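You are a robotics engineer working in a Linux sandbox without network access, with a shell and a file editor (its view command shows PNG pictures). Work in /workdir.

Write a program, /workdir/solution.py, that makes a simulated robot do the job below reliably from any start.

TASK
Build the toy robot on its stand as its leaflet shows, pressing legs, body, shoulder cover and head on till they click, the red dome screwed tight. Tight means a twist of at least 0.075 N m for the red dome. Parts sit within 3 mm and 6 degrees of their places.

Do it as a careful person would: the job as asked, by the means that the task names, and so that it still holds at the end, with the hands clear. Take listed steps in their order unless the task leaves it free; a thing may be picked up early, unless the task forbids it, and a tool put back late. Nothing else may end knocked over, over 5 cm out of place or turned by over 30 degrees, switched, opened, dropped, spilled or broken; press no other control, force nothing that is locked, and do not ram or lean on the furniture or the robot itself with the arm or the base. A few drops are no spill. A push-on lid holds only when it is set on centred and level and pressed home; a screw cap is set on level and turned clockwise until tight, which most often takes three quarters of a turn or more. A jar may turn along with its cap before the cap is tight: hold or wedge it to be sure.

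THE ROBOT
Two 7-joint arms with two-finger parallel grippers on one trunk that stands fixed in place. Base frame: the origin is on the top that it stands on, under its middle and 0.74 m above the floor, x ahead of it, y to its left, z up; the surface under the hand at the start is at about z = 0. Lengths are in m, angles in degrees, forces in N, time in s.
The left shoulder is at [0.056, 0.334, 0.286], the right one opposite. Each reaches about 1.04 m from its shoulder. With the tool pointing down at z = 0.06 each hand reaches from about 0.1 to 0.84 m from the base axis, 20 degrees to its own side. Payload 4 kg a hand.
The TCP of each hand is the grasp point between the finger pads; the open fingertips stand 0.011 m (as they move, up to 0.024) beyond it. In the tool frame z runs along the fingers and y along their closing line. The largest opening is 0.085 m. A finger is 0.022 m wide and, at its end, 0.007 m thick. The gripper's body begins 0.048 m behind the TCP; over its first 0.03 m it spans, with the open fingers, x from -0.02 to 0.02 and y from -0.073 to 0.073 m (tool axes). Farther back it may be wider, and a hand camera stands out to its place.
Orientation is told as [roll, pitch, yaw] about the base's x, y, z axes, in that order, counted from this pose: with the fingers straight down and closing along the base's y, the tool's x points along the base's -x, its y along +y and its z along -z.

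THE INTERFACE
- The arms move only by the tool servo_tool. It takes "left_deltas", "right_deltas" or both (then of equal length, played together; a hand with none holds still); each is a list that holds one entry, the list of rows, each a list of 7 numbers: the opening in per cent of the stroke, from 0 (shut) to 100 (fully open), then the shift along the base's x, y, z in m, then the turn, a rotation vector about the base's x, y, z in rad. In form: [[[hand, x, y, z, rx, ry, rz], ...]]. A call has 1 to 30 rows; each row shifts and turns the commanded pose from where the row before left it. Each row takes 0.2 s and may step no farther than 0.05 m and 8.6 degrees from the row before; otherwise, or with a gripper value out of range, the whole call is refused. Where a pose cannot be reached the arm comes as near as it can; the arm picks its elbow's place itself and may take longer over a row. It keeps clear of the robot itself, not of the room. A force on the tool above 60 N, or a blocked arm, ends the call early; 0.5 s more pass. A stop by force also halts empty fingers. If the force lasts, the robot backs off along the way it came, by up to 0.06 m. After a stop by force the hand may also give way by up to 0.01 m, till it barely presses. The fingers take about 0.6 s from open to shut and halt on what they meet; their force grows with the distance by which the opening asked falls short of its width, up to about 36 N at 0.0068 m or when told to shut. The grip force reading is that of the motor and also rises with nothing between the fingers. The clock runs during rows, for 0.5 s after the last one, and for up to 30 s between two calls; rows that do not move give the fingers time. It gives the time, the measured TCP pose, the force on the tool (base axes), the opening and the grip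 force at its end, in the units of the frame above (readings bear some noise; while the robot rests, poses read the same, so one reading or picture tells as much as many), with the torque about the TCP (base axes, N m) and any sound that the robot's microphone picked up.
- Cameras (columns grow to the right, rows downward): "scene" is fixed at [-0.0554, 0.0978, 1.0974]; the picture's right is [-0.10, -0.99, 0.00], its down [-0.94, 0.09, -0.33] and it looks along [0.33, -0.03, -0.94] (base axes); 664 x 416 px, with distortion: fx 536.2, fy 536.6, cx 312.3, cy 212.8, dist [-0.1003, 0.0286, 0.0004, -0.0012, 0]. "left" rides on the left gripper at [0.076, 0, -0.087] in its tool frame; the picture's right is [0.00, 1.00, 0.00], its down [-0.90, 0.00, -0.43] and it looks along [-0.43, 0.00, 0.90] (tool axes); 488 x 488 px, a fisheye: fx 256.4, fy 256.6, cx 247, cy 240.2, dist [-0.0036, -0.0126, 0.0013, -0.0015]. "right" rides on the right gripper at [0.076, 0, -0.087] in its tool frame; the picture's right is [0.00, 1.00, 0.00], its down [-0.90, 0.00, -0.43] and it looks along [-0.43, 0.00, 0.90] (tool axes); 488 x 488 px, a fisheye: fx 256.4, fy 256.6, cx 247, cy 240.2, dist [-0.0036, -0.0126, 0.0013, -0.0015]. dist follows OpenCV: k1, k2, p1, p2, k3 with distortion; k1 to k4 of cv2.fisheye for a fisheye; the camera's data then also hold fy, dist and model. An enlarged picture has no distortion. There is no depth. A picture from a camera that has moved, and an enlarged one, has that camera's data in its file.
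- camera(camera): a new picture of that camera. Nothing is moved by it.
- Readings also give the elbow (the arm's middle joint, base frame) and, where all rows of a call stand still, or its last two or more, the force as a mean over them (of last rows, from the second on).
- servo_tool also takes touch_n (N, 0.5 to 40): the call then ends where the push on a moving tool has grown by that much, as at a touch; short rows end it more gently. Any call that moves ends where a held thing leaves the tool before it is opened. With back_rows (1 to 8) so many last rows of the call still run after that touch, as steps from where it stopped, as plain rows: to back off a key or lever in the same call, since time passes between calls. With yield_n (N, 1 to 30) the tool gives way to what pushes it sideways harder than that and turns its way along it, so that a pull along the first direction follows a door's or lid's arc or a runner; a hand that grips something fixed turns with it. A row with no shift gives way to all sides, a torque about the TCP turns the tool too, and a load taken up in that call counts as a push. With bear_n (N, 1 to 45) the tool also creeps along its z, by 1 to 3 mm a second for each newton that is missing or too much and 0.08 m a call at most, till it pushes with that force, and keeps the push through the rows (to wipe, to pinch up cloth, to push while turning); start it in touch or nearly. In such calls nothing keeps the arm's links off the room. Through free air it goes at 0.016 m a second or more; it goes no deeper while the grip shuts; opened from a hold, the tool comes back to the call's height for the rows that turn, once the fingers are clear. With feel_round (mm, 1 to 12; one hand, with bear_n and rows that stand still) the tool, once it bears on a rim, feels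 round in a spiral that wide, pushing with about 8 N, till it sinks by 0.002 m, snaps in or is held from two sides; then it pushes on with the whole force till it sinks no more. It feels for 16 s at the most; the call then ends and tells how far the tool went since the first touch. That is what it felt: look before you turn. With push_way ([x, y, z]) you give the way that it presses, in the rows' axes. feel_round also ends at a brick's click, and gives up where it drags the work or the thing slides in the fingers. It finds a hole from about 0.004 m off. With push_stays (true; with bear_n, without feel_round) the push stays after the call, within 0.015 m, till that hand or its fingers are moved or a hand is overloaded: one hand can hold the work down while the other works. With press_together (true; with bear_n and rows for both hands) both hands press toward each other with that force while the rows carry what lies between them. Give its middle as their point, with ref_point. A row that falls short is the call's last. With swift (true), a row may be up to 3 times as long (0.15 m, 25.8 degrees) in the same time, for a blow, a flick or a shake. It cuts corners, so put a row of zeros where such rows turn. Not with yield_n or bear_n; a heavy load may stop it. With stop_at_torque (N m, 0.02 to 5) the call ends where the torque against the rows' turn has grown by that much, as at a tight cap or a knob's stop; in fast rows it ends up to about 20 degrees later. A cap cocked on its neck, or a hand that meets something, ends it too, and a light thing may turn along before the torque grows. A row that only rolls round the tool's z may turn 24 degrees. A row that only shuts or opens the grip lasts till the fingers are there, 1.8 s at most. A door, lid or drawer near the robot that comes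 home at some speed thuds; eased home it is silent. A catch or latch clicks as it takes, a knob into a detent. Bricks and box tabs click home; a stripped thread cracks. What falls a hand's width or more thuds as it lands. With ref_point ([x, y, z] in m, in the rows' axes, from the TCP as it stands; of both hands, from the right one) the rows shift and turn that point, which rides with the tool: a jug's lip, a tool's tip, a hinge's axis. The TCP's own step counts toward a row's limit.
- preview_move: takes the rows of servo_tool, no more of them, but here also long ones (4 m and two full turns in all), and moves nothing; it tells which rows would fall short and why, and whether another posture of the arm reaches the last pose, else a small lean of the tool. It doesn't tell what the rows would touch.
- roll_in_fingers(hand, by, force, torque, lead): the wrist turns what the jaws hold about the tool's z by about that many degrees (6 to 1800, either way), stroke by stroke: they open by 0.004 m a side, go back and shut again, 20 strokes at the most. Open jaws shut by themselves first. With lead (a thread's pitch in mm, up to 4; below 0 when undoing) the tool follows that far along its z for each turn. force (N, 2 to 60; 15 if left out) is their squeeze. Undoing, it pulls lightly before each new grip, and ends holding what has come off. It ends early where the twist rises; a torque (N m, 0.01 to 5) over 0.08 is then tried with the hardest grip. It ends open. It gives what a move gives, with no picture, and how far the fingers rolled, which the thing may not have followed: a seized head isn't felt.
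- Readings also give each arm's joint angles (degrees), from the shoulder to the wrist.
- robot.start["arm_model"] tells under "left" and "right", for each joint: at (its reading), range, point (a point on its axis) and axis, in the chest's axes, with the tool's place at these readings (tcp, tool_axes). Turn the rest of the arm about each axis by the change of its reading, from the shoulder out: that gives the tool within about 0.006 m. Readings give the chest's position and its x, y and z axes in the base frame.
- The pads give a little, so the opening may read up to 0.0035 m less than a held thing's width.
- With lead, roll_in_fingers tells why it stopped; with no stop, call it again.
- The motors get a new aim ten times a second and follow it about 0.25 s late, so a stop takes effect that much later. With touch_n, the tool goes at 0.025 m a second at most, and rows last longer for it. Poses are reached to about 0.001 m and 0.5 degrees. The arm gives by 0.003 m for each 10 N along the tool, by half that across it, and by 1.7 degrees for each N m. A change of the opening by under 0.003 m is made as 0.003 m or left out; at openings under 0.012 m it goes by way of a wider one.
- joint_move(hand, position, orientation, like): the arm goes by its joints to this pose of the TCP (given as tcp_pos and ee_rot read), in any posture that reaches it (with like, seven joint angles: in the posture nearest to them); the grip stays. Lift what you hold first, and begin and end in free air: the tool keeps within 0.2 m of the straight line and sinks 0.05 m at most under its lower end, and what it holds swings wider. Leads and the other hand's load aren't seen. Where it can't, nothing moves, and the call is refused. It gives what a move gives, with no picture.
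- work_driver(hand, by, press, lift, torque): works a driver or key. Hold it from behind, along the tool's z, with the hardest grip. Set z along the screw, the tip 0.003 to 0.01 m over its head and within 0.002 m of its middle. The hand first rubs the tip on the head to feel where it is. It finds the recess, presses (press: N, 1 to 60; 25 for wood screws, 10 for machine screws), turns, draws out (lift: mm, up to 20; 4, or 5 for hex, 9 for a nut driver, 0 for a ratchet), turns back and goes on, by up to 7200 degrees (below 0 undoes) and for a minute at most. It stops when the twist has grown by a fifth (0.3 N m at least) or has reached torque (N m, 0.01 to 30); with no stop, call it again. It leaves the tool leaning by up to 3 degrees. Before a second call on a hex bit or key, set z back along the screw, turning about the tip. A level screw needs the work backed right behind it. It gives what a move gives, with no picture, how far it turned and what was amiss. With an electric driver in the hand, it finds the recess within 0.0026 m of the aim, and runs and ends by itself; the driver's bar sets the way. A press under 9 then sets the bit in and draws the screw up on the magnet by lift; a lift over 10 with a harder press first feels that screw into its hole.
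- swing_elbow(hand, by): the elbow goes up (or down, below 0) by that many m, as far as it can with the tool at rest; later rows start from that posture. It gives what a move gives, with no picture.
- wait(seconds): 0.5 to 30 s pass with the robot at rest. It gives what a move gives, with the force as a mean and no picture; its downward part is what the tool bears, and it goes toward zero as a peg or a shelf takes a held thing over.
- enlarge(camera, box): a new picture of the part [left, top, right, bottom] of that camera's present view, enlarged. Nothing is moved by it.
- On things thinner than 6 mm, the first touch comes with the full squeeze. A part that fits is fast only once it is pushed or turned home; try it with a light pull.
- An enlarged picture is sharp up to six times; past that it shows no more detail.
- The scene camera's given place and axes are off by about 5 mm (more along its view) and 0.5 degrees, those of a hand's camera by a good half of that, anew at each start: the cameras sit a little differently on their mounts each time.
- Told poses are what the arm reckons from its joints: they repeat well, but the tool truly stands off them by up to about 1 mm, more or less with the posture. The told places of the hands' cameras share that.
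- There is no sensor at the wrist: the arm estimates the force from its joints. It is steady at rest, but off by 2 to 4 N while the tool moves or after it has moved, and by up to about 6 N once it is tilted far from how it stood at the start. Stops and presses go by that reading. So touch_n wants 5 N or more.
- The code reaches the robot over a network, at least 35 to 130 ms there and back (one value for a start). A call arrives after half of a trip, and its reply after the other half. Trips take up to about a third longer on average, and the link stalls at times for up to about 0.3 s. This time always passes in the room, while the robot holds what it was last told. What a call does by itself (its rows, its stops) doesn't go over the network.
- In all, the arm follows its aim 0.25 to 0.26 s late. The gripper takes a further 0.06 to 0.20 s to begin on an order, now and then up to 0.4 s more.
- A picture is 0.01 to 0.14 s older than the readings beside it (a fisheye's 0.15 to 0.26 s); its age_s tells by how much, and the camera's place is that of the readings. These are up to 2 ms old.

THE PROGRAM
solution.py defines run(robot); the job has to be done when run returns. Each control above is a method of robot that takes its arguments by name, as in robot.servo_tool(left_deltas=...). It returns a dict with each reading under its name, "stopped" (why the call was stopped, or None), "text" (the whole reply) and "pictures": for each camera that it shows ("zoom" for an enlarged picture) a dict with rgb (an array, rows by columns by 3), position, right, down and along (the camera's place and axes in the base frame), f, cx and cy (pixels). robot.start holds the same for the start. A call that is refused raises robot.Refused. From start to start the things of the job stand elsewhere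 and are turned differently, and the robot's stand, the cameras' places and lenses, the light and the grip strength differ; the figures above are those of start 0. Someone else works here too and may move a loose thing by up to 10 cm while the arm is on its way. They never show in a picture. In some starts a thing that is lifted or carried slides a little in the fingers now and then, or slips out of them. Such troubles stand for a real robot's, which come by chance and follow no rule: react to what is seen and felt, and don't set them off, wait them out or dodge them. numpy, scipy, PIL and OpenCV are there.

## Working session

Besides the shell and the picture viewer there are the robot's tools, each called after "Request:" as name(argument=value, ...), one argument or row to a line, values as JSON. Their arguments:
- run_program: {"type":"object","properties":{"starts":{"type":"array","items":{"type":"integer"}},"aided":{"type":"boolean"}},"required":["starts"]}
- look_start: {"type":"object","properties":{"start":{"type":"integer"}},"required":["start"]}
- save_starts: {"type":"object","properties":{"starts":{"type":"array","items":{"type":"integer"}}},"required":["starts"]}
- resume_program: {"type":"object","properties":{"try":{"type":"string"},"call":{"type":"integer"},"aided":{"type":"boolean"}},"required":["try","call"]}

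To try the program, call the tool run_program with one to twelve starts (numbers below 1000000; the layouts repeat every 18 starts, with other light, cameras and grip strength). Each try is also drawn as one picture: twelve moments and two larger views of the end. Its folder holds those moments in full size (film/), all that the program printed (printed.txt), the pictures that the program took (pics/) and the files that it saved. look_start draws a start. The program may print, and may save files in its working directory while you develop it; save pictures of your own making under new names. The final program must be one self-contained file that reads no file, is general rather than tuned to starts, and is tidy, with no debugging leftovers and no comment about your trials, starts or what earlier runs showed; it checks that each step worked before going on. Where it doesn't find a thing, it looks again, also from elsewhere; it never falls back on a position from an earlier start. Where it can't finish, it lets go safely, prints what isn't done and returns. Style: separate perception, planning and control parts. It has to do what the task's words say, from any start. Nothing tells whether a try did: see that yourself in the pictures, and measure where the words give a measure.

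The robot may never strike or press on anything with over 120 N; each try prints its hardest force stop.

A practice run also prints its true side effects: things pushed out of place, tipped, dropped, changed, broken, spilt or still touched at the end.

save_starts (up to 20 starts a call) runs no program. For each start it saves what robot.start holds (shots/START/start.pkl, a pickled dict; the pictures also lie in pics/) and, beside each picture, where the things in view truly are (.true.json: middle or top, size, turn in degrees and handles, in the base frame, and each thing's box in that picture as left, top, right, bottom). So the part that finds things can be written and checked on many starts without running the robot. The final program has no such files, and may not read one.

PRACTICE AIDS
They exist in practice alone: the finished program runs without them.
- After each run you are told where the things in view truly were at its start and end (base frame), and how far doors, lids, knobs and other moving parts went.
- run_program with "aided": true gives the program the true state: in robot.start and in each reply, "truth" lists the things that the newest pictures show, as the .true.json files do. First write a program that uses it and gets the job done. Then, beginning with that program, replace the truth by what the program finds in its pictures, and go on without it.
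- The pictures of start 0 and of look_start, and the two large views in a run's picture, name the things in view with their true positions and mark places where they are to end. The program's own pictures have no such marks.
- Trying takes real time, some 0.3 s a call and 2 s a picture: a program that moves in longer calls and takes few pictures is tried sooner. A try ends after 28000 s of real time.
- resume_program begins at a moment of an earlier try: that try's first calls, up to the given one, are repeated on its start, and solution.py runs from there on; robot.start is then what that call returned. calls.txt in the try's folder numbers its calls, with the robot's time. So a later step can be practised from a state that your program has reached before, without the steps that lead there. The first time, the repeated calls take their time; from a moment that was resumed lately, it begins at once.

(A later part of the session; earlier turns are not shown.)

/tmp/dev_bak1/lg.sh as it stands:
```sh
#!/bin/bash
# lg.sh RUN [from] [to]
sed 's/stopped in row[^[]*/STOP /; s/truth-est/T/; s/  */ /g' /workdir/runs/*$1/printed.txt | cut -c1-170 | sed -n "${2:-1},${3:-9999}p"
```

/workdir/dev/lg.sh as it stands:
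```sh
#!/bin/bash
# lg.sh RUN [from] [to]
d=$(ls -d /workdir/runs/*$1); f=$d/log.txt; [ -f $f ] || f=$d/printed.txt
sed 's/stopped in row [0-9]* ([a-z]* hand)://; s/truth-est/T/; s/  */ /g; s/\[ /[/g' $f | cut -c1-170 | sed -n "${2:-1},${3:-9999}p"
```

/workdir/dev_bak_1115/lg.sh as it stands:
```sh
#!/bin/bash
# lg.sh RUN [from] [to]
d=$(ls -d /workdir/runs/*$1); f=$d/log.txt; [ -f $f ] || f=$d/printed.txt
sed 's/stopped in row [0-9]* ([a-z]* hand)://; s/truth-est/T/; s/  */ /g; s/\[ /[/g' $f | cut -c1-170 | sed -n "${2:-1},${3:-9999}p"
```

Request:
run_program(
  starts=[228,229,230,231,232,233,234,235,236],
  aided=true,
)

```text
start 228: the program ran to its end; ended at 2708 s after 1838 calls; force stops 0; side effects: none; picture: runs/045_start228/film.png
truly, at the start (base frame, m): robot stand middle [0.362, 0.55, 0.009], turned -152.0 degrees; robot foot middle [0.284, 0.698, 0.021], turned -35.0 degrees; robot foot middle [0.184, 0.795, 0.017], turned -51.0 degrees; robot hip block middle [0.384, 0.712, 0.023], turned 109.0 degrees; green battery middle [0.46, 0.798, 0.025], turned 53.0 degrees; green battery middle [0.289, 0.754, 0.034], turned 116.0 degrees; robot chest panel middle [0.218, 0.956, 0.006], turned 26.0 degrees; robot arm middle [0.442, 0.16, 0.013], turned 126.0 degrees; robot arm middle [0.329, 0.276, 0.02], turned 53.0 degrees; robot collar middle [0.217, 0.269, 0.014], turned -111.0 degrees; robot antenna middle [0.41, 0.375, 0.037], turned -90.0 degrees; robot antenna middle [0.375, 0.305, 0.037], turned -90.0 degrees; robot leg middle [0.457, 0.714, 0.015], turned 0.0 degrees; robot leg middle [0.326, 0.797, 0.02], turned 18.0 degrees; robot body middle [0.458, 0.905, 0.033], turned 39.0 degrees; robot shoulder cover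 middle [0.199, 0.412, 0.028], turned 58.0 degrees
truly, at the end (base frame, m): robot stand middle [0.362, 0.55, 0.009], turned -152.0 degrees; robot foot middle [0.385, 0.561, 0.024], turned -152.0 degrees; robot foot middle [0.34, 0.538, 0.024], turned -153.0 degrees; robot hip block middle [0.366, 0.543, 0.09], turned 28.0 degrees; green battery middle [0.354, 0.528, 0.145], turned 116.0 degrees; green battery middle [0.385, 0.545, 0.145], turned 71.0 degrees; robot chest panel middle [0.349, 0.573, 0.129], turned -152.0 degrees; robot arm middle [0.414, 0.569, 0.117], turned 31.0 degrees; robot arm middle [0.319, 0.517, 0.117], turned -150.0 degrees; robot collar middle [0.366, 0.543, 0.181], turned -69.0 degrees; robot antenna middle [0.385, 0.553, 0.24], turned -143.0 degrees; robot antenna middle [0.347, 0.532, 0.24], turned 140.0 degrees; robot leg middle [0.344, 0.531, 0.056], turned 118.0 degrees; robot leg middle [0.389, 0.554, 0.056], turned -62.0 degrees; robot body middle [0.365, 0.545, 0.129], turned -152.0 degrees; robot shoulder cover middle [0.366, 0.543, 0.177], turned -152.0 degrees
Setback: the leg is no longer where it was
Setback: the antenna is no longer where it was
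Setback: the antenna is no longer where it was
END cpu 235 foot(-0,1,-0 t0 y0) foot(0,0,-0 t0 y-1) leg(-0,0,-0 t0 y0) leg(-1,1,-0 t0 y0) hip(-0,0,-0 t0 y0) body(-0,1,-0 t0 y0) battery(-0,1,-0 t0) battery(-0,0,-0 t0) panel(1,0,-0 t2 y0) cover(-0,0,-0 t0 y0) arm(0,-0,-0 t1 y3) arm(-2,1,-0 t2 y2) collar(-0,0,-0 t0) antenna(-0,0,-0 t0) antenna(-0,1,-0 t0)

start 229: the program ran to its end; ended at 2612 s after 1695 calls; force stops 0; side effects: none; picture: runs/045_start229/film.png
truly, at the start (base frame, m): robot stand middle [0.285, 0.05, 0.009], turned -90.0 degrees; robot foot middle [0.253, 0.177, 0.021], turned -28.0 degrees; robot foot middle [0.223, 0.254, 0.021], turned 127.0 degrees; robot hip block middle [0.4, 0.158, 0.022], turned 116.0 degrees; green battery middle [0.344, 0.361, 0.034], turned 115.0 degrees; green battery middle [0.303, 0.187, 0.034], turned 14.0 degrees; robot chest panel middle [0.219, 0.458, 0.006], turned 56.0 degrees; robot arm middle [0.308, -0.215, 0.02], turned -126.0 degrees; robot arm middle [0.435, -0.322, 0.018], turned -42.0 degrees; robot collar middle [0.455, -0.214, 0.01], turned 21.0 degrees; robot antenna middle [0.41, -0.125, 0.037], turned -90.0 degrees; robot antenna middle [0.375, -0.195, 0.037], turned -90.0 degrees; robot leg middle [0.306, 0.268, 0.02], turned 60.0 degrees; robot leg middle [0.407, 0.275, 0.02], turned 127.0 degrees; robot body middle [0.447, 0.433, 0.033], turned 78.0 degrees; robot shoulder cover middle [0.244, -0.079, 0.03], turned 156.0 degrees
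truly, at the end (base frame, m): robot stand middle [0.285, 0.05, 0.009], turned -90.0 degrees; robot foot middle [0.285, 0.025, 0.024], turned -90.0 degrees; robot foot middle [0.285, 0.075, 0.024], turned -90.0 degrees; robot hip block middle [0.292, 0.049, 0.09], turned 90.0 degrees; green battery middle [0.3, 0.031, 0.145], turned 47.0 degrees; green battery middle [0.299, 0.066, 0.145], turned -144.0 degrees; robot chest panel middle [0.258, 0.048, 0.129], turned -89.0 degrees; robot arm middle [0.293, -0.006, 0.117], turned -86.0 degrees; robot arm middle [0.291, 0.104, 0.117], turned 93.0 degrees; robot collar middle [0.292, 0.049, 0.181], turned -170.0 degrees; robot antenna middle [0.293, 0.07, 0.24], turned 81.0 degrees; robot antenna middle [0.292, 0.027, 0.24], turned -123.0 degrees; robot leg middle [0.293, 0.025, 0.056], turned -1.0 degrees; robot leg middle [0.293, 0.075, 0.056], turned 0.0 degrees; robot body middle [0.289, 0.049, 0.129], turned -89.0 degrees; robot shoulder cover middle [0.292, 0.049, 0.177], turned -90.0 degrees
END cpu 211 foot(0,0,0 t0 y0) foot(0,-0,0 t0 y0) leg(0,-0,0 t0 y-1) leg(0,-0,0 t0 y0) hip(1,-1,-0 t0 y0) body(1,-1,0 t0 y1) battery(2,-0,-0 t0) battery(2,-1,-0 t0) panel(2,-0,0 t2 y1) cover(1,-1,-0 t0 y0) arm(1,-0,0 t1 y4) arm(1,-2,0 t1 y3) collar(1,-1,-0 t0) antenna(2,-0,-0 t0) antenna(1,-1,-0 t0)

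start 230: the program ran to its end; ended at 2578 s after 1678 calls; force stops 0; side effects: none; picture: runs/045_start230/film.png
truly, at the start (base frame, m): robot stand middle [0.229, -0.01, 0.009], turned -24.0 degrees; robot foot middle [0.19, 0.109, 0.021], turned 96.0 degrees; robot foot middle [0.408, 0.327, 0.012], turned -175.0 degrees; robot hip block middle [0.395, 0.164, 0.022], turned -33.0 degrees; green battery middle [0.216, 0.224, 0.034], turned -38.0 degrees; green battery middle [0.173, 0.215, 0.034], turned 95.0 degrees; robot chest panel middle [0.229, 0.337, 0.019], turned 156.0 degrees; robot arm middle [0.188, -0.284, 0.02], turned 20.0 degrees; robot arm middle [0.34, -0.422, 0.011], turned 124.0 degrees; robot collar middle [0.289, -0.15, 0.014], turned 41.0 degrees; robot antenna middle [0.36, -0.175, 0.037], turned -90.0 degrees; robot antenna middle [0.325, -0.245, 0.037], turned -90.0 degrees; robot leg middle [0.296, 0.156, 0.02], turned -178.0 degrees; robot leg middle [0.413, 0.081, 0.011], turned -65.0 degrees; robot body middle [0.337, 0.292, 0.044], turned -89.0 degrees; robot shoulder cover middle [0.198, -0.146, 0.03], turned -1.0 degrees
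truly, at the end (base frame, m): robot stand middle [0.229, -0.01, 0.009], turned -24.0 degrees; robot foot middle [0.252, -0.021, 0.024], turned -24.0 degrees; robot foot middle [0.206, 0.0, 0.024], turned -24.0 degrees; robot hip block middle [0.232, -0.004, 0.09], turned -24.0 degrees; green battery middle [0.251, -0.005, 0.145], turned 130.0 degrees; green battery middle [0.219, 0.009, 0.145], turned -131.0 degrees; robot chest panel middle [0.218, -0.036, 0.129], turned -24.0 degrees; robot arm middle [0.182, 0.018, 0.117], turned 158.0 degrees; robot arm middle [0.282, -0.026, 0.117], turned -22.0 degrees; robot collar middle [0.232, -0.003, 0.181], turned -128.0 degrees; robot antenna middle [0.211, 0.005, 0.24], turned 158.0 degrees; robot antenna middle [0.251, -0.012, 0.24], turned -29.0 degrees; robot leg middle [0.209, 0.007, 0.056], turned -24.0 degrees; robot leg middle [0.255, -0.013, 0.056], turned -24.0 degrees; robot body middle [0.231, -0.006, 0.129], turned -24.0 degrees; robot shoulder cover middle [0.232, -0.004, 0.177], turned -24.0 degrees
END cpu 209 foot(0,-1,-0 t0 y0) foot(-0,-0,-0 t0 y0) leg(-0,-1,-0 t0 y0) leg(-0,-0,-0 t0 y0) hip(0,-1,-0 t0 y0) body(0,-1,-0 t0 y0) battery(1,-1,-0 t0) battery(1,-2,-0 t0) panel(1,-2,-0 t2 y0) cover(0,-1,-0 t0 y0) arm(1,-2,-0 t2 y2) arm(-0,-1,-0 t2 y2) collar(-0,-0,-0 t0) antenna(-1,-2,-0 t1) antenna(-1,-1,-0 t1)

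start 231: the program ran to its end; ended at 3100 s after 2291 calls; force stops 0; side effects: none; picture: runs/045_start231/film.png
truly, at the start (base frame, m): robot stand middle [0.228, 0.537, 0.009], turned 12.0 degrees; robot foot middle [0.172, 0.707, 0.012], turned 62.0 degrees; robot foot middle [0.273, 0.763, 0.021], turned 40.0 degrees; robot hip block middle [0.45, 0.675, 0.02], turned -83.0 degrees; green battery middle [0.288, 0.819, 0.034], turned 153.0 degrees; green battery middle [0.301, 0.886, 0.034], turned -67.0 degrees; robot chest panel middle [0.158, 0.893, 0.009], turned -29.0 degrees; robot arm middle [0.278, 0.302, 0.02], turned -22.0 degrees; robot arm middle [0.415, 0.264, 0.02], turned 93.0 degrees; robot collar middle [0.199, 0.18, 0.005], turned -101.0 degrees; robot antenna middle [0.423, 0.382, 0.037], turned -89.0 degrees; robot antenna middle [0.389, 0.311, 0.037], turned -89.0 degrees; robot leg middle [0.334, 0.703, 0.042], turned -90.0 degrees; robot leg middle [0.21, 0.82, 0.02], turned 175.0 degrees; robot body middle [0.449, 0.879, 0.034], turned -60.0 degrees; robot shoulder cover middle [0.229, 0.392, 0.03], turned 93.0 degrees
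truly, at the end (base frame, m): robot stand middle [0.169, 0.568, 0.009], turned 18.0 degrees; robot foot middle [0.194, 0.575, 0.024], turned 18.0 degrees; robot foot middle [0.146, 0.56, 0.024], turned 18.0 degrees; robot hip block middle [0.168, 0.575, 0.09], turned -162.0 degrees; green battery middle [0.182, 0.587, 0.145], turned -132.0 degrees; robot chest panel middle [0.179, 0.542, 0.129], turned 19.0 degrees; robot arm middle [0.219, 0.593, 0.117], turned 20.0 degrees; robot arm middle [0.117, 0.557, 0.117], turned -161.0 degrees; robot collar middle [0.167, 0.575, 0.181], turned -43.0 degrees; robot antenna middle [0.188, 0.582, 0.24], turned -175.0 degrees; robot antenna middle [0.146, 0.568, 0.24], turned 162.0 degrees; robot leg middle [0.191, 0.583, 0.056], turned 17.0 degrees; robot leg middle [0.144, 0.568, 0.056], turned 108.0 degrees; robot body middle [0.169, 0.572, 0.129], turned 19.0 degrees; robot shoulder cover middle [0.168, 0.575, 0.177], turned 19.0 degrees; robot head middle [0.167, 0.575, 0.21], turned 18.0 degrees
Setback: the foot does not go in
Setback: the foot does not go in
Setback: the foot does not go in
END cpu 212 foot(1,-1,0 t0 y0) foot(1,-1,0 t0 y0) leg(1,-1,0 t0 y-1) leg(1,-0,0 t0 y0) hip(1,-1,-0 t0 y0) body(1,-1,0 t0 y1) battery(1,-1,-0 t0) battery(1,-1,-0 t0) panel(1,-1,0 t2 y1) cover(1,-1,-0 t0 y1) arm(0,0,0 t2 y2) arm(2,-2,0 t3 y1) collar(0,-1,-0 t0) head(0,-1,-0 t1 y0) antenna(1,-1,-0 t1) antenna(-0,-1,-0 t1)

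start 232: the program ran to its end; ended at 2880 s after 1751 calls; force stops 0; side effects: none; picture: runs/045_start232/film.png
truly, at the start (base frame, m): robot stand middle [0.299, 0.517, 0.009], turned 171.0 degrees; robot foot middle [0.142, 0.648, 0.018], turned 54.0 degrees; robot foot middle [0.214, 0.744, 0.021], turned -72.0 degrees; robot hip block middle [0.387, 0.674, 0.023], turned 16.0 degrees; green battery middle [0.346, 0.735, 0.034], turned -156.0 degrees; green battery middle [0.414, 0.789, 0.025], turned 160.0 degrees; robot chest panel middle [0.107, 0.829, 0.009], turned -117.0 degrees; robot arm middle [0.172, 0.231, 0.017], turned -66.0 degrees; robot arm middle [0.285, 0.321, 0.02], turned 137.0 degrees; robot collar middle [0.136, 0.137, 0.005], turned -169.0 degrees; robot antenna middle [0.373, 0.323, 0.037], turned -91.0 degrees; robot antenna middle [0.337, 0.253, 0.037], turned -91.0 degrees; robot leg middle [0.313, 0.642, 0.02], turned -70.0 degrees; robot leg middle [0.274, 0.77, 0.02], turned 0.0 degrees; robot body middle [0.391, 0.901, 0.029], turned 153.0 degrees; robot shoulder cover middle [0.203, 0.36, 0.03], turned -61.0 degrees
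truly, at the end (base frame, m): robot stand middle [0.299, 0.517, 0.009], turned 171.0 degrees; robot foot middle [0.274, 0.521, 0.024], turned 171.0 degrees; robot foot middle [0.324, 0.513, 0.024], turned 171.0 degrees; robot hip block middle [0.298, 0.51, 0.09], turned -8.0 degrees; green battery middle [0.314, 0.5, 0.145], turned 167.0 degrees; green battery middle [0.28, 0.505, 0.145], turned 10.0 degrees; robot chest panel middle [0.302, 0.544, 0.129], turned 172.0 degrees; robot arm middle [0.244, 0.518, 0.117], turned 172.0 degrees; robot arm middle [0.351, 0.503, 0.117], turned -7.0 degrees; robot collar middle [0.298, 0.51, 0.181], turned -16.0 degrees; robot antenna middle [0.276, 0.514, 0.24], turned -4.0 degrees; robot antenna middle [0.318, 0.507, 0.24], turned -130.0 degrees; robot leg middle [0.323, 0.506, 0.056], turned 81.0 degrees; robot leg middle [0.272, 0.513, 0.056], turned 82.0 degrees; robot body middle [0.298, 0.513, 0.129], turned 172.0 degrees; robot shoulder cover middle [0.298, 0.51, 0.177], turned 172.0 degrees
END cpu 235 foot(0,-0,0 t0 y0) foot(-0,0,0 t0 y0) leg(-0,-1,0 t0 y0) leg(1,0,0 t0 y1) hip(-0,-1,-0 t0 y1) body(0,-1,0 t0 y1) battery(0,-1,-0 t0) battery(-1,-0,-0 t0) panel(1,-1,0 t2 y1) cover(-0,-1,-0 t0 y1) arm(-1,-0,0 t3 y1) arm(2,-2,0 t2 y2) collar(-0,-1,-0 t0) antenna(1,-1,-0 t1) antenna(1,-1,-0 t1)

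start 233: the program ran to its end; ended at 3166 s after 1957 calls; force stops 0; side effects: none; picture: runs/045_start233/film.png
truly, at the start (base frame, m): robot stand middle [0.226, 0.021, 0.009], turned 96.0 degrees; robot foot middle [0.2, 0.145, 0.021], turned -90.0 degrees; robot foot middle [0.146, 0.201, 0.018], turned 108.0 degrees; robot hip block middle [0.323, 0.219, 0.023], turned -53.0 degrees; green battery middle [0.262, 0.279, 0.034], turned -15.0 degrees; green battery middle [0.206, 0.215, 0.034], turned -60.0 degrees; robot chest panel middle [0.236, 0.315, 0.018], turned 13.0 degrees; robot arm middle [0.249, -0.298, 0.02], turned -13.0 degrees; robot arm middle [0.262, -0.225, 0.02], turned -41.0 degrees; robot collar middle [0.342, -0.12, 0.014], turned -71.0 degrees; robot antenna middle [0.36, -0.175, 0.037], turned -90.0 degrees; robot antenna middle [0.325, -0.245, 0.037], turned -90.0 degrees; robot leg middle [0.136, 0.267, 0.012], turned -161.0 degrees; robot leg middle [0.408, 0.162, 0.011], turned -11.0 degrees; robot body middle [0.4, 0.337, 0.034], turned 126.0 degrees; robot shoulder cover middle [0.212, -0.11, 0.03], turned 111.0 degrees
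truly, at the end (base frame, m): robot stand middle [0.226, 0.021, 0.009], turned 96.0 degrees; robot foot middle [0.224, 0.046, 0.024], turned 95.0 degrees; robot foot middle [0.229, -0.004, 0.024], turned 96.0 degrees; robot hip block middle [0.219, 0.02, 0.09], turned -84.0 degrees; green battery middle [0.21, 0.036, 0.145], turned -72.0 degrees; green battery middle [0.214, 0.002, 0.145], turned -44.0 degrees; robot chest panel middle [0.253, 0.024, 0.129], turned 96.0 degrees; robot arm middle [0.212, 0.074, 0.117], turned 99.0 degrees; robot arm middle [0.225, -0.034, 0.117], turned -82.0 degrees; robot collar middle [0.219, 0.02, 0.181], turned 138.0 degrees; robot antenna middle [0.221, 0.0, 0.241], turned -42.0 degrees; robot antenna middle [0.216, 0.042, 0.24], turned -20.0 degrees; robot leg middle [0.216, 0.045, 0.056], turned 5.0 degrees; robot leg middle [0.221, -0.005, 0.056], turned 6.0 degrees; robot body middle [0.222, 0.02, 0.129], turned 96.0 degrees; robot shoulder cover middle [0.219, 0.02, 0.177], turned 96.0 degrees
Setback: the foot slipped out of the fingers
Setback: the arm slipped out of the fingers
  return _methods._mean(a, axis=axis, dtype=dtype,
  ret = ret.dtype.type(ret / rcount)
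Setback: zero-size array to reduction operation maximum which has no identity
Traceback (most recent call last):
  File "solution.py", line 2790, in build
    self.advance(kind, self.handlings[step] - 1)
    ~~~~~~~~~~~~^^^^^^^^^^^^^^^^^^^^^^^^^^^^^^^^
  File "solution.py", line 2816, in advance
    return self.handle(part, itinerary, pick, seats)
           ~~~~~~~~~~~^^^^^^^^^^^^^^^^^^^^^^^^^^^^^^
  File "solution.py", line 2831, in handle
    self.fitter.take(part, pick)
    ~~~~~~~~~~~~~~~~^^^^^^^^^^^^
  File "solution.py", line 2531, in take
    hand.imprint = Imprint(part, hand.tool, view, self.bench.others(part))
                   ~~~~~~~^^^^^^^^^^^^^^^^^^^^^^^^^^^^^^^^^^^^^^^^^^^^^^^^
  File "solution.py", line 1214, in __init__
    (miss, quality), across = outline.match(0.0007), unit(outline.pulls()) @ thing.pose[:3, :3]
                              ~~~~~~~~~~~~~^^^^^^^^
  File "solution.py", line 631, in match
    strength, offsets = self.steps(min(2.5 * sigma.max(), 45))
                                             ~~~~~~~~~^^
ValueError: zero-size array to reduction operation maximum which has no identity

END cpu 242 foot(0,-1,0 t0 y-1) foot(-0,-0,0 t0 y0) leg(-0,-1,0 t0 y-1) leg(-0,-0,0 t0 y0) hip(-0,-1,-0 t0 y0) body(-1,-1,0 t0 y0) battery(-1,-1,-0 t0) battery(-0,-1,-0 t0) panel(0,-1,0 t2 y0) cover(-0,-1,-0 t0 y0) arm(-1,0,0 t1 y3) arm(1,-1,0 t2 y2) collar(-0,-1,-0 t0) antenna(1,-1,1 t1) antenna(0,-0,-0 t1)

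start 234: the program ran to its end; ended at 3425 s after 2932 calls; force stops 0; side effects: none; picture: runs/045_start234/film.png
truly, at the start (base frame, m): robot stand middle [0.259, 0.104, 0.009], turned -91.0 degrees; robot foot middle [0.194, 0.225, 0.018], turned -91.0 degrees; robot foot middle [0.305, 0.355, 0.021], turned 111.0 degrees; robot hip block middle [0.389, 0.227, 0.023], turned -87.0 degrees; green battery middle [0.464, 0.215, 0.025], turned -154.0 degrees; green battery middle [0.212, 0.322, 0.034], turned 119.0 degrees; robot chest panel middle [0.251, 0.517, 0.009], turned -172.0 degrees; robot arm middle [0.33, -0.204, 0.02], turned -85.0 degrees; robot arm middle [0.434, -0.328, 0.013], turned 111.0 degrees; robot collar middle [0.187, -0.258, 0.005], turned -131.0 degrees; robot antenna middle [0.418, -0.087, 0.037], turned -87.0 degrees; robot antenna middle [0.387, -0.159, 0.037], turned -87.0 degrees; robot leg middle [0.287, 0.299, 0.02], turned 11.0 degrees; robot leg middle [0.335, 0.5, 0.012], turned 62.0 degrees; robot body middle [0.453, 0.392, 0.03], turned -108.0 degrees; robot shoulder cover middle [0.189, -0.034, 0.025], turned -88.0 degrees
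truly, at the end (base frame, m): robot stand middle [0.259, 0.104, 0.009], turned -91.0 degrees; robot foot middle [0.259, 0.079, 0.024], turned -91.0 degrees; robot foot middle [0.26, 0.13, 0.024], turned -91.0 degrees; robot hip block middle [0.268, 0.105, 0.09], turned 89.0 degrees; green battery middle [0.464, 0.215, 0.025], turned -154.0 degrees; green battery middle [0.301, -0.068, 0.034], turned -19.0 degrees; robot chest panel middle [0.251, 0.517, 0.009], turned -172.0 degrees; robot arm middle [0.33, -0.204, 0.02], turned -85.0 degrees; robot arm middle [0.434, -0.328, 0.013], turned 111.0 degrees; robot collar middle [0.187, -0.258, 0.005], turned -131.0 degrees; robot antenna middle [0.418, -0.087, 0.037], turned -87.0 degrees; robot antenna middle [0.387, -0.159, 0.037], turned -87.0 degrees; robot leg middle [0.267, 0.079, 0.056], turned -92.0 degrees; robot leg middle [0.268, 0.129, 0.056], turned -1.0 degrees; robot body middle [0.271, 0.104, 0.129], turned 89.0 degrees; robot shoulder cover middle [0.189, -0.034, 0.025], turned -88.0 degrees
Setback: the body slid in the fingers
Setback: the body is no longer where it was
Setback: the battery does not go in
Setback: the battery does not go in
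Setback: the battery slipped out of the fingers
Setback: the battery does not go in
Setback: the battery does not go in
Setback: the battery does not go in
Setback: the battery does not go in
Setback: the battery does not go in
Setback: the battery does not go in
Setback: the battery does not go in
Given up: the battery could not be fitted
Not done: battery, panel, cover, arm, collar, head, dome, antenna
END cpu 219 foot(-0,0,0 t0 y0) foot(-1,1,0 t0 y0) leg(-0,0,0 t0 y-1) leg(-0,1,0 t0 y0) hip(-1,1,-0 t0 y0) body(-0,7,0 t0 y0) battery(-97,188,-120 t0) battery(154,30,-111 t0) panel(-413,11,-120 t90 y9) cover(139,-76,-152 t11 y3) arm(252,68,-97 t92 y6) arm(374,175,-104 t91 y22) collar(363,-74,-176 t0) antenna(166,154,-203 t0) antenna(239,125,-203 t0)

start 235: the program ran to its end; ended at 2588 s after 1632 calls; force stops 0; side effects: none; picture: runs/045_start235/film.png
truly, at the start (base frame, m): robot stand middle [0.332, 0.549, 0.009], turned -120.0 degrees; robot foot middle [0.145, 0.7, 0.012], turned 40.0 degrees; robot foot middle [0.215, 0.779, 0.021], turned -31.0 degrees; robot hip block middle [0.336, 0.802, 0.023], turned 5.0 degrees; green battery middle [0.32, 0.849, 0.034], turned -143.0 degrees; green battery middle [0.466, 0.807, 0.007], turned -90.0 degrees; robot chest panel middle [0.173, 0.898, 0.009], turned 177.0 degrees; robot arm middle [0.485, 0.399, 0.025], turned -169.0 degrees; robot arm middle [0.281, 0.237, 0.02], turned -160.0 degrees; robot collar middle [0.307, 0.271, 0.014], turned 8.0 degrees; robot antenna middle [0.41, 0.375, 0.037], turned -90.0 degrees; robot antenna middle [0.375, 0.305, 0.037], turned -90.0 degrees; robot leg middle [0.282, 0.733, 0.02], turned 139.0 degrees; robot leg middle [0.467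, 0.729, 0.011], turned -9.0 degrees; robot body middle [0.402, 0.899, 0.037], turned 8.0 degrees; robot shoulder cover middle [0.201, 0.395, 0.029], turned 7.0 degrees
truly, at the end (base frame, m): robot stand middle [0.332, 0.549, 0.009], turned -120.0 degrees; robot foot middle [0.319, 0.528, 0.024], turned -120.0 degrees; robot foot middle [0.344, 0.571, 0.024], turned -119.0 degrees; robot hip block middle [0.339, 0.546, 0.09], turned -118.0 degrees; green battery middle [0.354, 0.559, 0.145], turned 71.0 degrees; green battery middle [0.336, 0.527, 0.145], turned -69.0 degrees; robot chest panel middle [0.308, 0.562, 0.129], turned -118.0 degrees; robot arm middle [0.314, 0.498, 0.117], turned -117.0 degrees; robot arm middle [0.364, 0.594, 0.117], turned 64.0 degrees; robot collar middle [0.338, 0.547, 0.181], turned -89.0 degrees; robot antenna middle [0.35, 0.565, 0.24], turned -137.0 degrees; robot antenna middle [0.328, 0.527, 0.24], turned -118.0 degrees; robot leg middle [0.326, 0.524, 0.056], turned -30.0 degrees; robot leg middle [0.351, 0.567, 0.056], turned 61.0 degrees; robot body middle [0.336, 0.547, 0.129], turned -118.0 degrees; robot shoulder cover middle [0.339, 0.546, 0.177], turned -118.0 degrees
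Setback: the hip slipped out of the fingers
Setback: the head slid in the fingers
END cpu 214 foot(-0,-1,0 t0 y0) foot(-0,-1,0 t0 y1) leg(-0,-1,0 t0 y0) leg(-0,-1,0 t0 y1) hip(-1,-0,-0 t0 y2) body(-0,-1,0 t0 y2) battery(-2,-1,-0 t0) battery(-0,-1,-0 t0) panel(1,-1,0 t2 y2) cover(-1,-0,-0 t0 y2) arm(-2,2,0 t2 y3) arm(0,-3,0 t1 y4) collar(-1,-2,-0 t0) antenna(-1,-0,-0 t0) antenna(-1,-0,-0 t0)

start 236: the program ran to its end; ended at 2470 s after 1591 calls; force stops 0; side effects: none; picture: runs/045_start236/film.png
truly, at the start (base frame, m): robot stand middle [0.325, 0.54, 0.009], turned -99.0 degrees; robot foot middle [0.096, 0.675, 0.012], turned 174.0 degrees; robot foot middle [0.189, 0.734, 0.017], turned -60.0 degrees; robot hip block middle [0.445, 0.732, 0.022], turned -115.0 degrees; green battery middle [0.457, 0.915, 0.025], turned 13.0 degrees; green battery middle [0.263, 0.765, 0.034], turned -32.0 degrees; robot chest panel middle [0.223, 0.966, 0.009], turned 12.0 degrees; robot arm middle [0.233, 0.175, 0.017], turned -37.0 degrees; robot arm middle [0.391, 0.166, 0.016], turned -146.0 degrees; robot collar middle [0.325, 0.327, 0.014], turned 172.0 degrees; robot antenna middle [0.41, 0.375, 0.037], turned -90.0 degrees; robot antenna middle [0.375, 0.305, 0.037], turned -90.0 degrees; robot leg middle [0.306, 0.734, 0.02], turned 125.0 degrees; robot leg middle [0.461, 0.857, 0.011], turned -78.0 degrees; robot body middle [0.392, 0.86, 0.044], turned -90.0 degrees; robot shoulder cover middle [0.25, 0.385, 0.03], turned -90.0 degrees
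truly, at the end (base frame, m): robot stand middle [0.325, 0.54, 0.009], turned -99.0 degrees; robot foot middle [0.321, 0.515, 0.024], turned -99.0 degrees; robot foot middle [0.33, 0.565, 0.024], turned -100.0 degrees; robot hip block middle [0.333, 0.539, 0.09], turned -100.0 degrees; green battery middle [0.343, 0.555, 0.145], turned 167.0 degrees; robot chest panel middle [0.299, 0.545, 0.129], turned -100.0 degrees; robot arm middle [0.342, 0.592, 0.117], turned 80.0 degrees; robot arm middle [0.325, 0.486, 0.117], turned -100.0 degrees; robot collar middle [0.334, 0.539, 0.181], turned -112.0 degrees; robot antenna middle [0.337, 0.56, 0.24], turned 40.0 degrees; robot antenna middle [0.33, 0.518, 0.24], turned -148.0 degrees; robot leg middle [0.328, 0.514, 0.056], turned 80.0 degrees; robot body middle [0.33, 0.539, 0.129], turned -100.0 degrees; robot shoulder cover middle [0.333, 0.539, 0.177], turned -99.0 degrees; robot head middle [0.333, 0.539, 0.21], turned -100.0 degrees; red dome middle [0.333, 0.539, 0.238], turned -113.0 degrees
END cpu 200 foot(0,-0,0 t0 y0) foot(-0,1,0 t0 y-1) leg(0,-1,0 t0 y-1) leg(0,1,0 t0 y-1) hip(-0,0,-0 t0 y-1) body(0,0,0 t0 y-1) battery(0,-0,-0 t0) battery(-0,0,-0 t0) panel(-1,0,0 t2 y-1) cover(-0,0,-0 t0 y0) arm(1,1,0 t3 y-1) arm(-2,0,0 t3 y-1) collar(-0,1,-0 t0) antenna(0,1,-0 t0) antenna(-1,0,-0 t0)
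```

```bash
cd /workdir/dev; ./lg.sh 045_start234 | grep -v follow | awk '/===== body/{f=1} /===== battery/{n++} f&&n<2' | cut -c1-170 | head -70
```

```text
[496 737s] ===== body cpu 62 rss 407 now 314
[504 754s] examine body 51 2 [-0.73 -0.97 -1. ] [-0.1 -0.16 0.08] share 0.62 T [0.93 1.54 0.38] tilt 86 yaw -108.0
[515 770s] take body 52 3 [-1.56 0.14 1.38] [-0.01 0.21 -0.1 ] share 0.72 T [2.49 1.41 -1. ] tilt 86 yaw -108.0 left tilt 26 w 70
[520 778s] gripped 0.0701 0.07 [-0.07 0.18 -0.2 ] [-0.07 -0.13 -0.07]
[525 779s] hold body 53 [-0.12 0.1 0.07] [0. -0. 0.01] share 0.72 T [2.27 1.2 -0.98] tilt 86 yaw -108.0
[529 797s] placing hip [267.4 102.21 94.66] drop 0 tilt 60
[534 798s] hold body 54 [-0.61 -0.47 2.78] [-0.05 -6.59 -0.04] share 0.95 T [-1.01 0.4 -0.86] tilt 7 yaw -91.0
[538 811s] placing table [420.79 138.89 31. ] drop 0 tilt 24
[543 812s] hold body 55 [1.05 -0.46 0.66] [0. 0.01 -0. ] share 0.94 T [1.74 1.56 -0.73] tilt 90 yaw -30.0
[549 816s] hold body 56 [-0.02 0.03 0.26] [0.02 0.19 -0.01] share 0.94 T [0.7 1.74 -1.2 ] tilt 90 yaw -30.0
[551 820s] put down [-0.09 0.35 1.05] [2.1 -0.3 1.1]
[553 823s] Setback: the body slid in the fingers
[553 823s] ===== body cpu 72 rss 407 now 314
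[561 834s] examine body 57 2 [0.82 1.69 -0.45] [0.01 0.23 0.08] share 0.67 T [0.89 0.73 0.45] tilt 90 yaw -30.0
[573 854s] take body 58 3 [0.37 -0.9 -0.13] [-0.09 -0.44 0.41] share 0.02 T [56.52 39.64 0.58] tilt 90 yaw -27.0 left tilt 45 w 70
[573 854s] Setback: the body is no longer where it was
[573 854s] ===== body cpu 76 rss 407 now 314
[582 874s] examine body 59 2 [56.24 38.62 5.82] [-86.09 -157.99 0.71] share 0.46 T [0.65 0.11 -5.37] tilt 90 yaw -27.0
[597 902s] take body 60 3 [0.85 -1.37 1.09] [0.12 -0.39 0.01] share 0.41 T [-0.2 1.48 -6.46] tilt 90 yaw -27.0 right tilt 60 w 70
[602 910s] gripped 0.0701 0.07 [0.17 0.68 -0.08] [0.08 -0.14 -0.22]
[607 911s] hold body 61 [0.3 0.56 0.28] [-0.01 0. 0.01] share 0.15 T [-0.56 1.73 -6.58] tilt 90 yaw -28.0
[612 924s] placing hip [267.4 102.21 94.66] drop 0 tilt 30
[617 925s] hold body 62 [0.83 -0.83 0.87] [0. 0. -0.] share 0.86 T [6.67 0.03 -0.45] tilt 1 yaw 89.0
[625 933s] host hip 63 2 [-0.46 -0.31 -0.42] [-0.2 1.29 0.06] share 0.77 T [1.1 1.08 -0.24] tilt 0 yaw 89.0
[631 936s] hold body 64 [0.36 -0.33 0.36] [0. 0. -0.01] share 0.86 T [7.2 -0.14 -0.46] tilt 1 yaw 89.0
[631 936s] host hip 65 3 [0.04 0.09 -0.09] [-0.05 -0.13 -0.07] share 0.78 T [1.06 0.99 -0.14] tilt 0 yaw 89.0
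[635 944s] probe [-0. -0.] [-0.05 0.85 0.69] entry 10.0 shown 0.80
[636 946s] SOUND snap
[636 946s] press 30.0 [-4.3 -4.9 27.6] [-0.02 -0.36 0.07]
[637 948s] eased [0.1 -0.4 0.2] [-2.6 -3. 19.8] -0.2
[638 949s] eased [0.2 -0.5 0.4] [-1. -1.6 12.7] -0.2
[639 950s] eased [0.2 -0.9 0.6] [-0.6 -0.8 8.9] -0.2
[640 951s] eased [0.2 -1.3 0.6] [-0.4 -0.6 6.9] -0.2
[652 963s] seated body 66 3 [-0.88 1.51 0.42] [-0.23 0.14 -0.15] share 0.43 T [7.62 0.4 -0.56] tilt 0 yaw 89.0
[652 963s] ===== battery cpu 83 rss 407 now 314
[663 990s] examine battery 67 2 [0.01 -0.48 -0.6 ] [-0.26 0.15 170.23] share 0.70 T [0.23 0.96 -0.59] tilt 0 yaw 119.0
[675 1017s] take battery 68 3 [0.45 0.13 0.66] [0.06 0.38 0.04] share 0.67 T [-0.22 0.83 -1.25] tilt 0 yaw 119.0 right tilt 0 w 14
[680 1024s] gripped 0.0139 0.014 [0.41 -0.15 -0.37] [0.06 -0.13 -0.02]
[682 1025s] hold battery 69 [-0.16 0.64 -0.1 ] [0.01 -0. 0. ] share 0.61 T [0. 1.25 -1.45] tilt 1 yaw 119.0
[685 1040s] placing body [273.78 121.02 120.46] drop 7 tilt 0
[687 1041s] hold battery 70 [0.4 -1.6 0.3] [-0. 0. 0.] share 0.90 T [0.42 0.83 -1.36] tilt 1 yaw -53.0
[695 1048s] host body 71 2 [0.97 -0.3 0.45] [0.08 -0.1 0.18] share 0.44 T [6.64 0.7 -1.01] tilt 0 yaw 89.0
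[698 1052s] hold battery 72 [-0.07 0.16 -0.04] [-0. -0. 0.] share 0.90 T [0.2 0.79 -1.4 ] tilt 1 yaw -53.0
[698 1052s] host body 73 3 [-0.01 0.06 -0.06] [-0.08 0.06 -0.01] share 0.45 T [6.65 0.65 -0.95] tilt 0 yaw 89.0
[702 1057s] probe [-0. -0.] [0.35 0.49 36.13] entry 36.0 shown 0.52
[708 1061s] backed off 64.7236575092718 152.00163828754302
[711 1063s] hold battery 74 [0. 0. -0.] [0. 0. 0.] share 0.90 T [0.21 0.35 -0.6 ] tilt 1 yaw -53.0
[715 1068s] probe [-0.8 -0. ] [-0.45 0.29 35.93] entry 36.0 shown 0.52
[721 1072s] backed off 62.4925629380148 150.23867026643288
[724 1074s] hold battery 75 [0.15 0.04 0.09] [-0. 0. -0.] share 0.89 T [0.95 0.24 -1.11] tilt 0 yaw -53.0
[728 1080s] probe [1. -0.2] [1.15 0.39 35.93] entry 36.0 shown 0.52
[734 1084s] backed off 60.55370186543103 144.03395751570375
[737 1086s] hold battery 76 [-0.18 -0.06 -0.11] [-0.26 0.05 0.01] share 0.90 T [0.53 0.55 -1.4 ] tilt 0 yaw -54.0
[741 1091s] probe [-0. -0.8] [0.65 -0.31 36.13] entry 36.0 shown 0.52
[747 1095s] backed off 58.421480103670014 144.0775725508723
[750 1097s] hold battery 77 [-0.09 -0.08 -0.05] [-0.19 0.08 0. ] share 0.90 T [0.72 0.53 -1.34] tilt 0 yaw -53.0
[753 1100s] hold battery 78 [-0.11 0.23 -0.07] [-0.27 0.11 0. ] share 0.89 T [0.29 0.32 -0.76] tilt 0 yaw -54.0
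[761 1107s] host body 79 2 [-0.17 0.17 -0.03] [0.05 -0.12 0.12] share 0.44 T [6.82 0.48 -0.92] tilt 0 yaw 89.0
[764 1111s] hold battery 80 [0.25 -0.06 0.15] [-0. -0. 0.] share 0.88 T [1.05 0.19 -0.62] tilt 1 yaw -53.0
[764 1111s] host body 81 3 [-0.01 0.09 -0.06] [-0.1 0.16 -0.02] share 0.45 T [6.82 0.39 -0.86] tilt 0 yaw 89.0
[768 1116s] probe [-1.4 -0.2] [-1.43 0.09 36.07] entry 36.0 shown 0.51
[774 1120s] backed off 69.72014493937414 149.48317971716187
[777 1122s] hold battery 82 [-0.38 0.03 -0.23] [-0. -0. 0.] share 0.90 T [0.08 0.35 -1.24] tilt 1 yaw -53.0
[781 1127s] probe [1.8 -0.2] [2.37 -0.31 36.07] entry 36.0 shown 0.51
[787 1131s] backed off 64.24617082457242 148.50476084218786
[790 1133s] hold battery 83 [0.1 0.14 0.06] [-0. -0. 0.] share 0.90 T [0.16 0.28 -1.36] tilt 1 yaw -53.0
[794 1138s] probe [-0.8 -0.8] [-0.13 -1.01 36.07] entry 36.0 shown 0.51
[800 1142s] backed off 53.80727621555124 150.5296473194035
[803 1144s] hold battery 84 [-0.19 -0.22 -0.11] [-0. 0. 0.] share 0.90 T [0.71 0.28 -1.32] tilt 1 yaw -53.0
[807 1149s] probe [-0.8 0.8] [-1.13 1.19 35.77] entry 36.0 shown 0.51
```

```bash
cd /workdir/dev; ./lg.sh 045_start231 | grep -v "follow\|backed\|hold foot" | awk '/===== leg/{exit} 1' | cut -c1-150 | head -90; ./lg.sh 045_start233 | grep -B4 -A8 "zero-size" | cut -c1-170 | head -16
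```

```text
[105 146s] leaflet 1 [(array([0.52, 0.52, 0.01]), np.float64(0.44717461571904393))]
[129 199s] survey 2 post:100 slot:100 stan:3 body:69 cove:64 hip:70 foot:64 foot:66 pane:69 coll:51 ante:59 ante:54 head:66 arm:60 arm:60 dome:60 batt
[129 199s] ===== foot cpu 28 rss 374 now 283
[147 232s] examine toy 3 2 [-41.88 33.31 0. ] [-0. 0. 7.] share 0.36
[147 232s] ===== foot cpu 30 rss 374 now 283
[156 248s] examine foot 4 2 [-0.15 -0.16 -0.05] [0.43 1.21 0.12] share 0.71 T [0.13 0.32 -0.53] tilt 0 yaw 40.0
[167 266s] take foot 5 3 [-0.05 -0.1 -0.05] [-0.42 -0.2 -0.03] share 0.72 T [0.17 0.42 -0.49] tilt 0 yaw 40.0 left tilt 1 w 32
[172 272s] gripped 0.032 0.032 [0.44 -0.08 -0.03] [-0.24 -0.15 -0.06]
[176 278s] placing stand [209.09 580.12 12. ] drop 0 tilt 0
[186 287s] host stand 8 2 [0.03 -0.3 0.71] [0.05 0.13 0.22] share 0.33 T [-16.29 -4.27 -0.71] tilt 0 yaw 18.0
[189 290s] host stand 10 3 [0.03 -0.11 -0.01] [0.27 0.12 0.02] share 0.36 T [-16.32 -4.16 -0.71] tilt 0 yaw 18.0
[193 295s] probe [-0. -0.] [0.08 0.31 5.5 ] entry 6.0 shown 0.45
[206 305s] probe [0.4 -0.8] [0.02 -0.93 6.36] entry 6.0 shown 0.45
[219 315s] probe [-0.4 1. ] [-0.08 1.57 6.26] entry 6.0 shown 0.45
[232 326s] probe [-0.8 -0. ] [-0.08 0.57 5.86] entry 6.0 shown 0.45
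[252 341s] host stand 16 2 [-0.03 0.15 0. ] [-0.4 0.03 -0.06] share 0.32 T [-16.29 -4.31 -0.71] tilt 0 yaw 18.0
[255 344s] host stand 18 3 [-0.07 -0.18 -0.47] [-0.47 -0.1 -0.08] share 0.35 T [-16.22 -4.13 -0.24] tilt 0 yaw 18.0
[259 349s] probe [0.8 -0. ] [1.09 0.12 6.52] entry 6.0 shown 0.44
[272 359s] probe [0.6 -1.6] [1.29 -1.48 6.72] entry 6.0 shown 0.44
[285 369s] probe [-0.6 -0.8] [-0.51 -0.08 6.62] entry 6.0 shown 0.44
[298 379s] probe [-1. 1.2] [-0.61 1.42 6.82] entry 6.0 shown 0.44
[318 394s] host stand 24 2 [-0.17 -0.06 0.4 ] [0.3 0.07 0.09] share 0.32 T [-16.04 -4.06 -0.65] tilt 0 yaw 18.0
[321 398s] host stand 26 3 [0.06 -0.02 -0.09] [-0.13 0. -0.06] share 0.35 T [-16.1 -4.05 -0.56] tilt 0 yaw 18.0
[325 402s] probe [0.6 1. ] [0.74 1.11 6.48] entry 6.0 shown 0.42
[338 413s] probe [0.4 -0.6] [0.14 -0.59 6.28] entry 6.0 shown 0.42
[351 423s] probe [-0.2 -1.8] [-0.46 -1.49 6.18] entry 6.0 shown 0.42
[364 434s] probe [-1. 0.6] [-0.56 0.91 6.48] entry 6.0 shown 0.42
[379 452s] placing table [404.1 555.23 0. ] drop 0 tilt 1
[386 460s] put down [-0.19 0.56 -0.05] [-1. -1.2 4.8]
[388 463s] Setback: the foot does not go in
[388 463s] ===== foot cpu 41 rss 374 now 285
[402 477s] examine toy 34 2 [0.6 0.28 -0. ] [0. -0. -0.06] share 0.37
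[402 477s] ===== foot cpu 43 rss 374 now 285
[411 492s] examine foot 35 2 [-0.02 0.01 0.34] [-0.18 -0.91 -0.11] share 0.69 T [-0.08 0.76 -0.34] tilt 0 yaw -150.0
[422 505s] take foot 36 3 [0.37 -0.83 0.56] [-0.77 0.29 -0.07] share 0.69 T [-0.45 1.59 -0.89] tilt 0 yaw -150.0 left tilt 14 w 32
[427 512s] gripped 0.032 0.032 [0.03 -0.35 0.19] [0.11 0.37 -0.06]
[431 521s] placing stand [209.57 579.98 12.41] drop 0 tilt 15
[441 530s] host stand 39 2 [-0.27 0.36 0.04] [0.17 -0.03 0.04] share 0.36 T [-16.44 -4.69 -0.6 ] tilt 0 yaw 18.0
[444 533s] host stand 41 3 [0. -0.07 0.02] [0.19 -0.04 0.04] share 0.34 T [-16.44 -4.63 -0.62] tilt 0 yaw 18.0
[448 538s] probe [-0. -0.] [-0.02 0.7 7.16] entry 6.0 shown 0.28
[461 548s] probe [0.4 -0.8] [-0.32 -0.2 7.26] entry 6.0 shown 0.28
[474 558s] probe [-0.8 1. ] [-1.02 1.4 7.06] entry 6.0 shown 0.28
[487 568s] probe [0.8 -0. ] [0.98 0. 7.36] entry 6.0 shown 0.28
[507 584s] host stand 47 2 [-0.19 -0.03 -0.15] [-0.36 -0.15 0.07] share 0.37 T [-16.25 -4.59 -0.47] tilt 0 yaw 18.0
[510 587s] host stand 49 3 [0.09 -0.18 0.13] [0.56 0.08 0.07] share 0.36 T [-16.34 -4.42 -0.6 ] tilt 0 yaw 18.0
[514 591s] probe [-0. -1.2] [-0.51 -0. 7.73] entry 6.0 shown 0.32
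[527 602s] probe [-0. 1.4] [-0.71 1.5 7.53] entry 6.0 shown 0.32
[540 612s] probe [0.8 -1.6] [0.99 -2. 7.43] entry 6.0 shown 0.32
[553 622s] probe [0.6 0.6] [0.39 1.3 7.63] entry 6.0 shown 0.32
[573 637s] host stand 55 2 [-0.1 -0.01 -0.09] [-0.46 -0.1 -0.03] share 0.36 T [-16.24 -4.41 -0.51] tilt 0 yaw 18.0
[576 640s] host stand 57 3 [0.06 -0.08 0.1 ] [0.34 -0.02 0.11] share 0.34 T [-16.31 -4.33 -0.6 ] tilt 0 yaw 18.0
[580 644s] probe [0.6 -0.6] [0.6 -1.01 7.71] entry 6.0 shown 0.31
[593 654s] probe [-0.6 -0.8] [-0.7 -0.41 7.41] entry 6.0 shown 0.31
[606 664s] probe [-0.8 0.6] [-1.2 0.69 7.51] entry 6.0 shown 0.31
[619 674s] probe [-0. -2.] [0.6 -1.91 7.71] entry 6.0 shown 0.31
[634 691s] placing table [404.1 555.23 0. ] drop 0 tilt 15
[641 698s] put down [0.3 0.1 1.52] [1. 1. 1.8]
[643 701s] Setback: the foot does not go in
[643 701s] ===== foot cpu 52 rss 374 now 285
[657 716s] examine toy 65 2 [0.41 -0.07 0. ] [-0. 0. -0.18] share 0.37
[657 716s] ===== foot cpu 54 rss 374 now 285
[666 730s] examine foot 66 2 [-0.03 0.25 0.59] [-0.23 -1.09 0.06] share 0.69 T [-0.08 0.52 -0.59] tilt 0 yaw -150.0
[677 749s] take foot 67 3 [0.11 0.02 0.44] [-0.29 0.44 -0.12] share 0.73 T [-0.19 0.5 -1.04] tilt 0 yaw -150.0 left tilt 14 w 32
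[682 756s] gripped 0.032 0.032 [0.03 -0.04 -0.08] [-0.05 0.07 0.22]
[686 774s] placing stand [209.52 579.89 12.62] drop 0 tilt 15
[696 783s] host stand 70 2 [-0.24 0.3 1.92] [1.1 0.68 0.03] share 0.33 T [-16.48 -4.57 -2.52] tilt 0 yaw 18.0
[699 786s] host stand 72 3 [-0.58 -0.31 -1.34] [-1.88 -0.24 -0.05] share 0.35 T [-15.9 -4.25 -1.18] tilt 0 yaw 18.0
[703 791s] probe [-0. -0.] [0.18 -0.39 5.83] entry 6.0 shown 0.45
[716 801s] probe [-0.4 0.8] [-0.62 1.11 6.03] entry 6.0 shown 0.45
[729 811s] probe [0.4 -1.2] [0.68 -0.65 5.93] entry 6.0 shown 0.45
[742 821s] probe [0.6 0.6] [1.28 0.95 5.63] entry 6.0 shown 0.45
[762 837s] host stand 78 2 [-0.22 0.37 0.16] [-0.35 -0.66 0.16] share 0.34 T [-15.68 -4.62 -1.34] tilt 0 yaw 18.0
[765 840s] host stand 80 3 [-0.01 -0.08 -0.21] [-0.29 0.36 -0.09] share 0.35 T [-15.67 -4.54 -1.13] tilt 0 yaw 18.0
[769 844s] probe [-0.6 -0.2] [-0.55 0.02 5.8 ] entry 6.0 shown 0.40
[782 854s] probe [-0. 1.4] [-0.25 1.12 5.8 ] entry 6.0 shown 0.40
[795 865s] probe [-0.4 -1. ] [-0.05 -0.58 5.7 ] entry 6.0 shown 0.40
[808 875s] probe [0.8 -1.8] [0.45 -1.88 5.8 ] entry 6.0 shown 0.40
[828 891s] host stand 86 2 [0.39 -0.08 0.37] [0.23 -0.36 0.08] share 0.33 T [-16.06 -4.47 -1.5 ] tilt 0 yaw 18.0
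[831 894s] host stand 88 3 [-0.01 0.05 -0.02] [-0.17 -0.08 0.02] share 0.36 T [-16.05 -4.52 -1.48] tilt 0 yaw 18.0
[835 899s] probe [0.8 -0. ] [1.21 0.17 7.27] entry 6.0 shown 0.45
[848 909s] probe [-1.2 0.6] [-1.19 0.87 7.37] entry 6.0 shown 0.45
[861 919s] probe [-0.8 2. ] [-0.99 2.67 7.37] entry 6.0 shown 0.45
[874 929s] probe [1.2 -1. ] [1.11 -0.53 7.57] entry 6.0 shown 0.45
[890 954s] placing table [299.1 990.23 0. ] drop 0 tilt 16
[897 961s] put down [-0.23 0.59 3.42] [0.2 -0.9 3. ]
[899 964s] Setback: the foot does not go in
[899 964s] ===== foot cpu 63 rss 374 now 285
[914 988s] examine toy 96 2 [-15.29 -5.06 0. ] [0. 0. -0.05] share 0.48
[914 988s] ===== foot cpu 66 rss 374 now 285
[923 1008s] examine foot 97 2 [-0.06 -0.23 0.42] [-0.36 -0.75 0.65] share 0.70 T [-0.04 1.01 -0.42] tilt 0 yaw -150.0
[1662 2620s] hold arm 182 [-0.66 -1.41 -0.6 ] [0. -0. 0.] share 0.09 T [-4.3 211.34 22.72] tilt 3 yaw -84.0
[1665 2624s] follow 127 0.09 [0. 0. 0. 0. 0. 0. 0.01 0.03 0.01 0. ]
[1665 2624s] hold arm 183 [-0.19 0.17 -0.23] [-0. -0. -0.] share 0.09 T [-6.37 211.57 51.09] tilt 3 yaw -84.0
[1667 2628s] put down [0.51 -0.54 2.29] [-1.5 1. -0.1]
[1669 2631s] Setback: zero-size array to reduction operation maximum which has no identity
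[1669 2631s] ===== dome cpu 216 rss 405 now 304
[1677 2648s] examine dome 184 2 [1.47 -2.19 0.52] [0.21 -0.3 178.1 ] share 0.58
[1688 2667s] take dome 185 3 [0.87 0.09 0.14] [1.21 -1.33 -0.05] share 0.62 left tilt 0 w 22
[1693 2674s] gripped 0.022 0.022 [-0.18 0.34 -0.58] [0.12 0.38 0.13]
[1695 2675s] hold dome 186 [0.03 0.59 0.01] [-0. 0. -0.] share 0.57
[1698 2692s] placing head [218.89 19.73 226.97] drop 0 tilt 0
[1700 2694s] follow 48 0.95 []
[1700 2694s] hold dome 187 [-2.57 -0.8 -1.92] [0. 0. 0.] share 0.95
```

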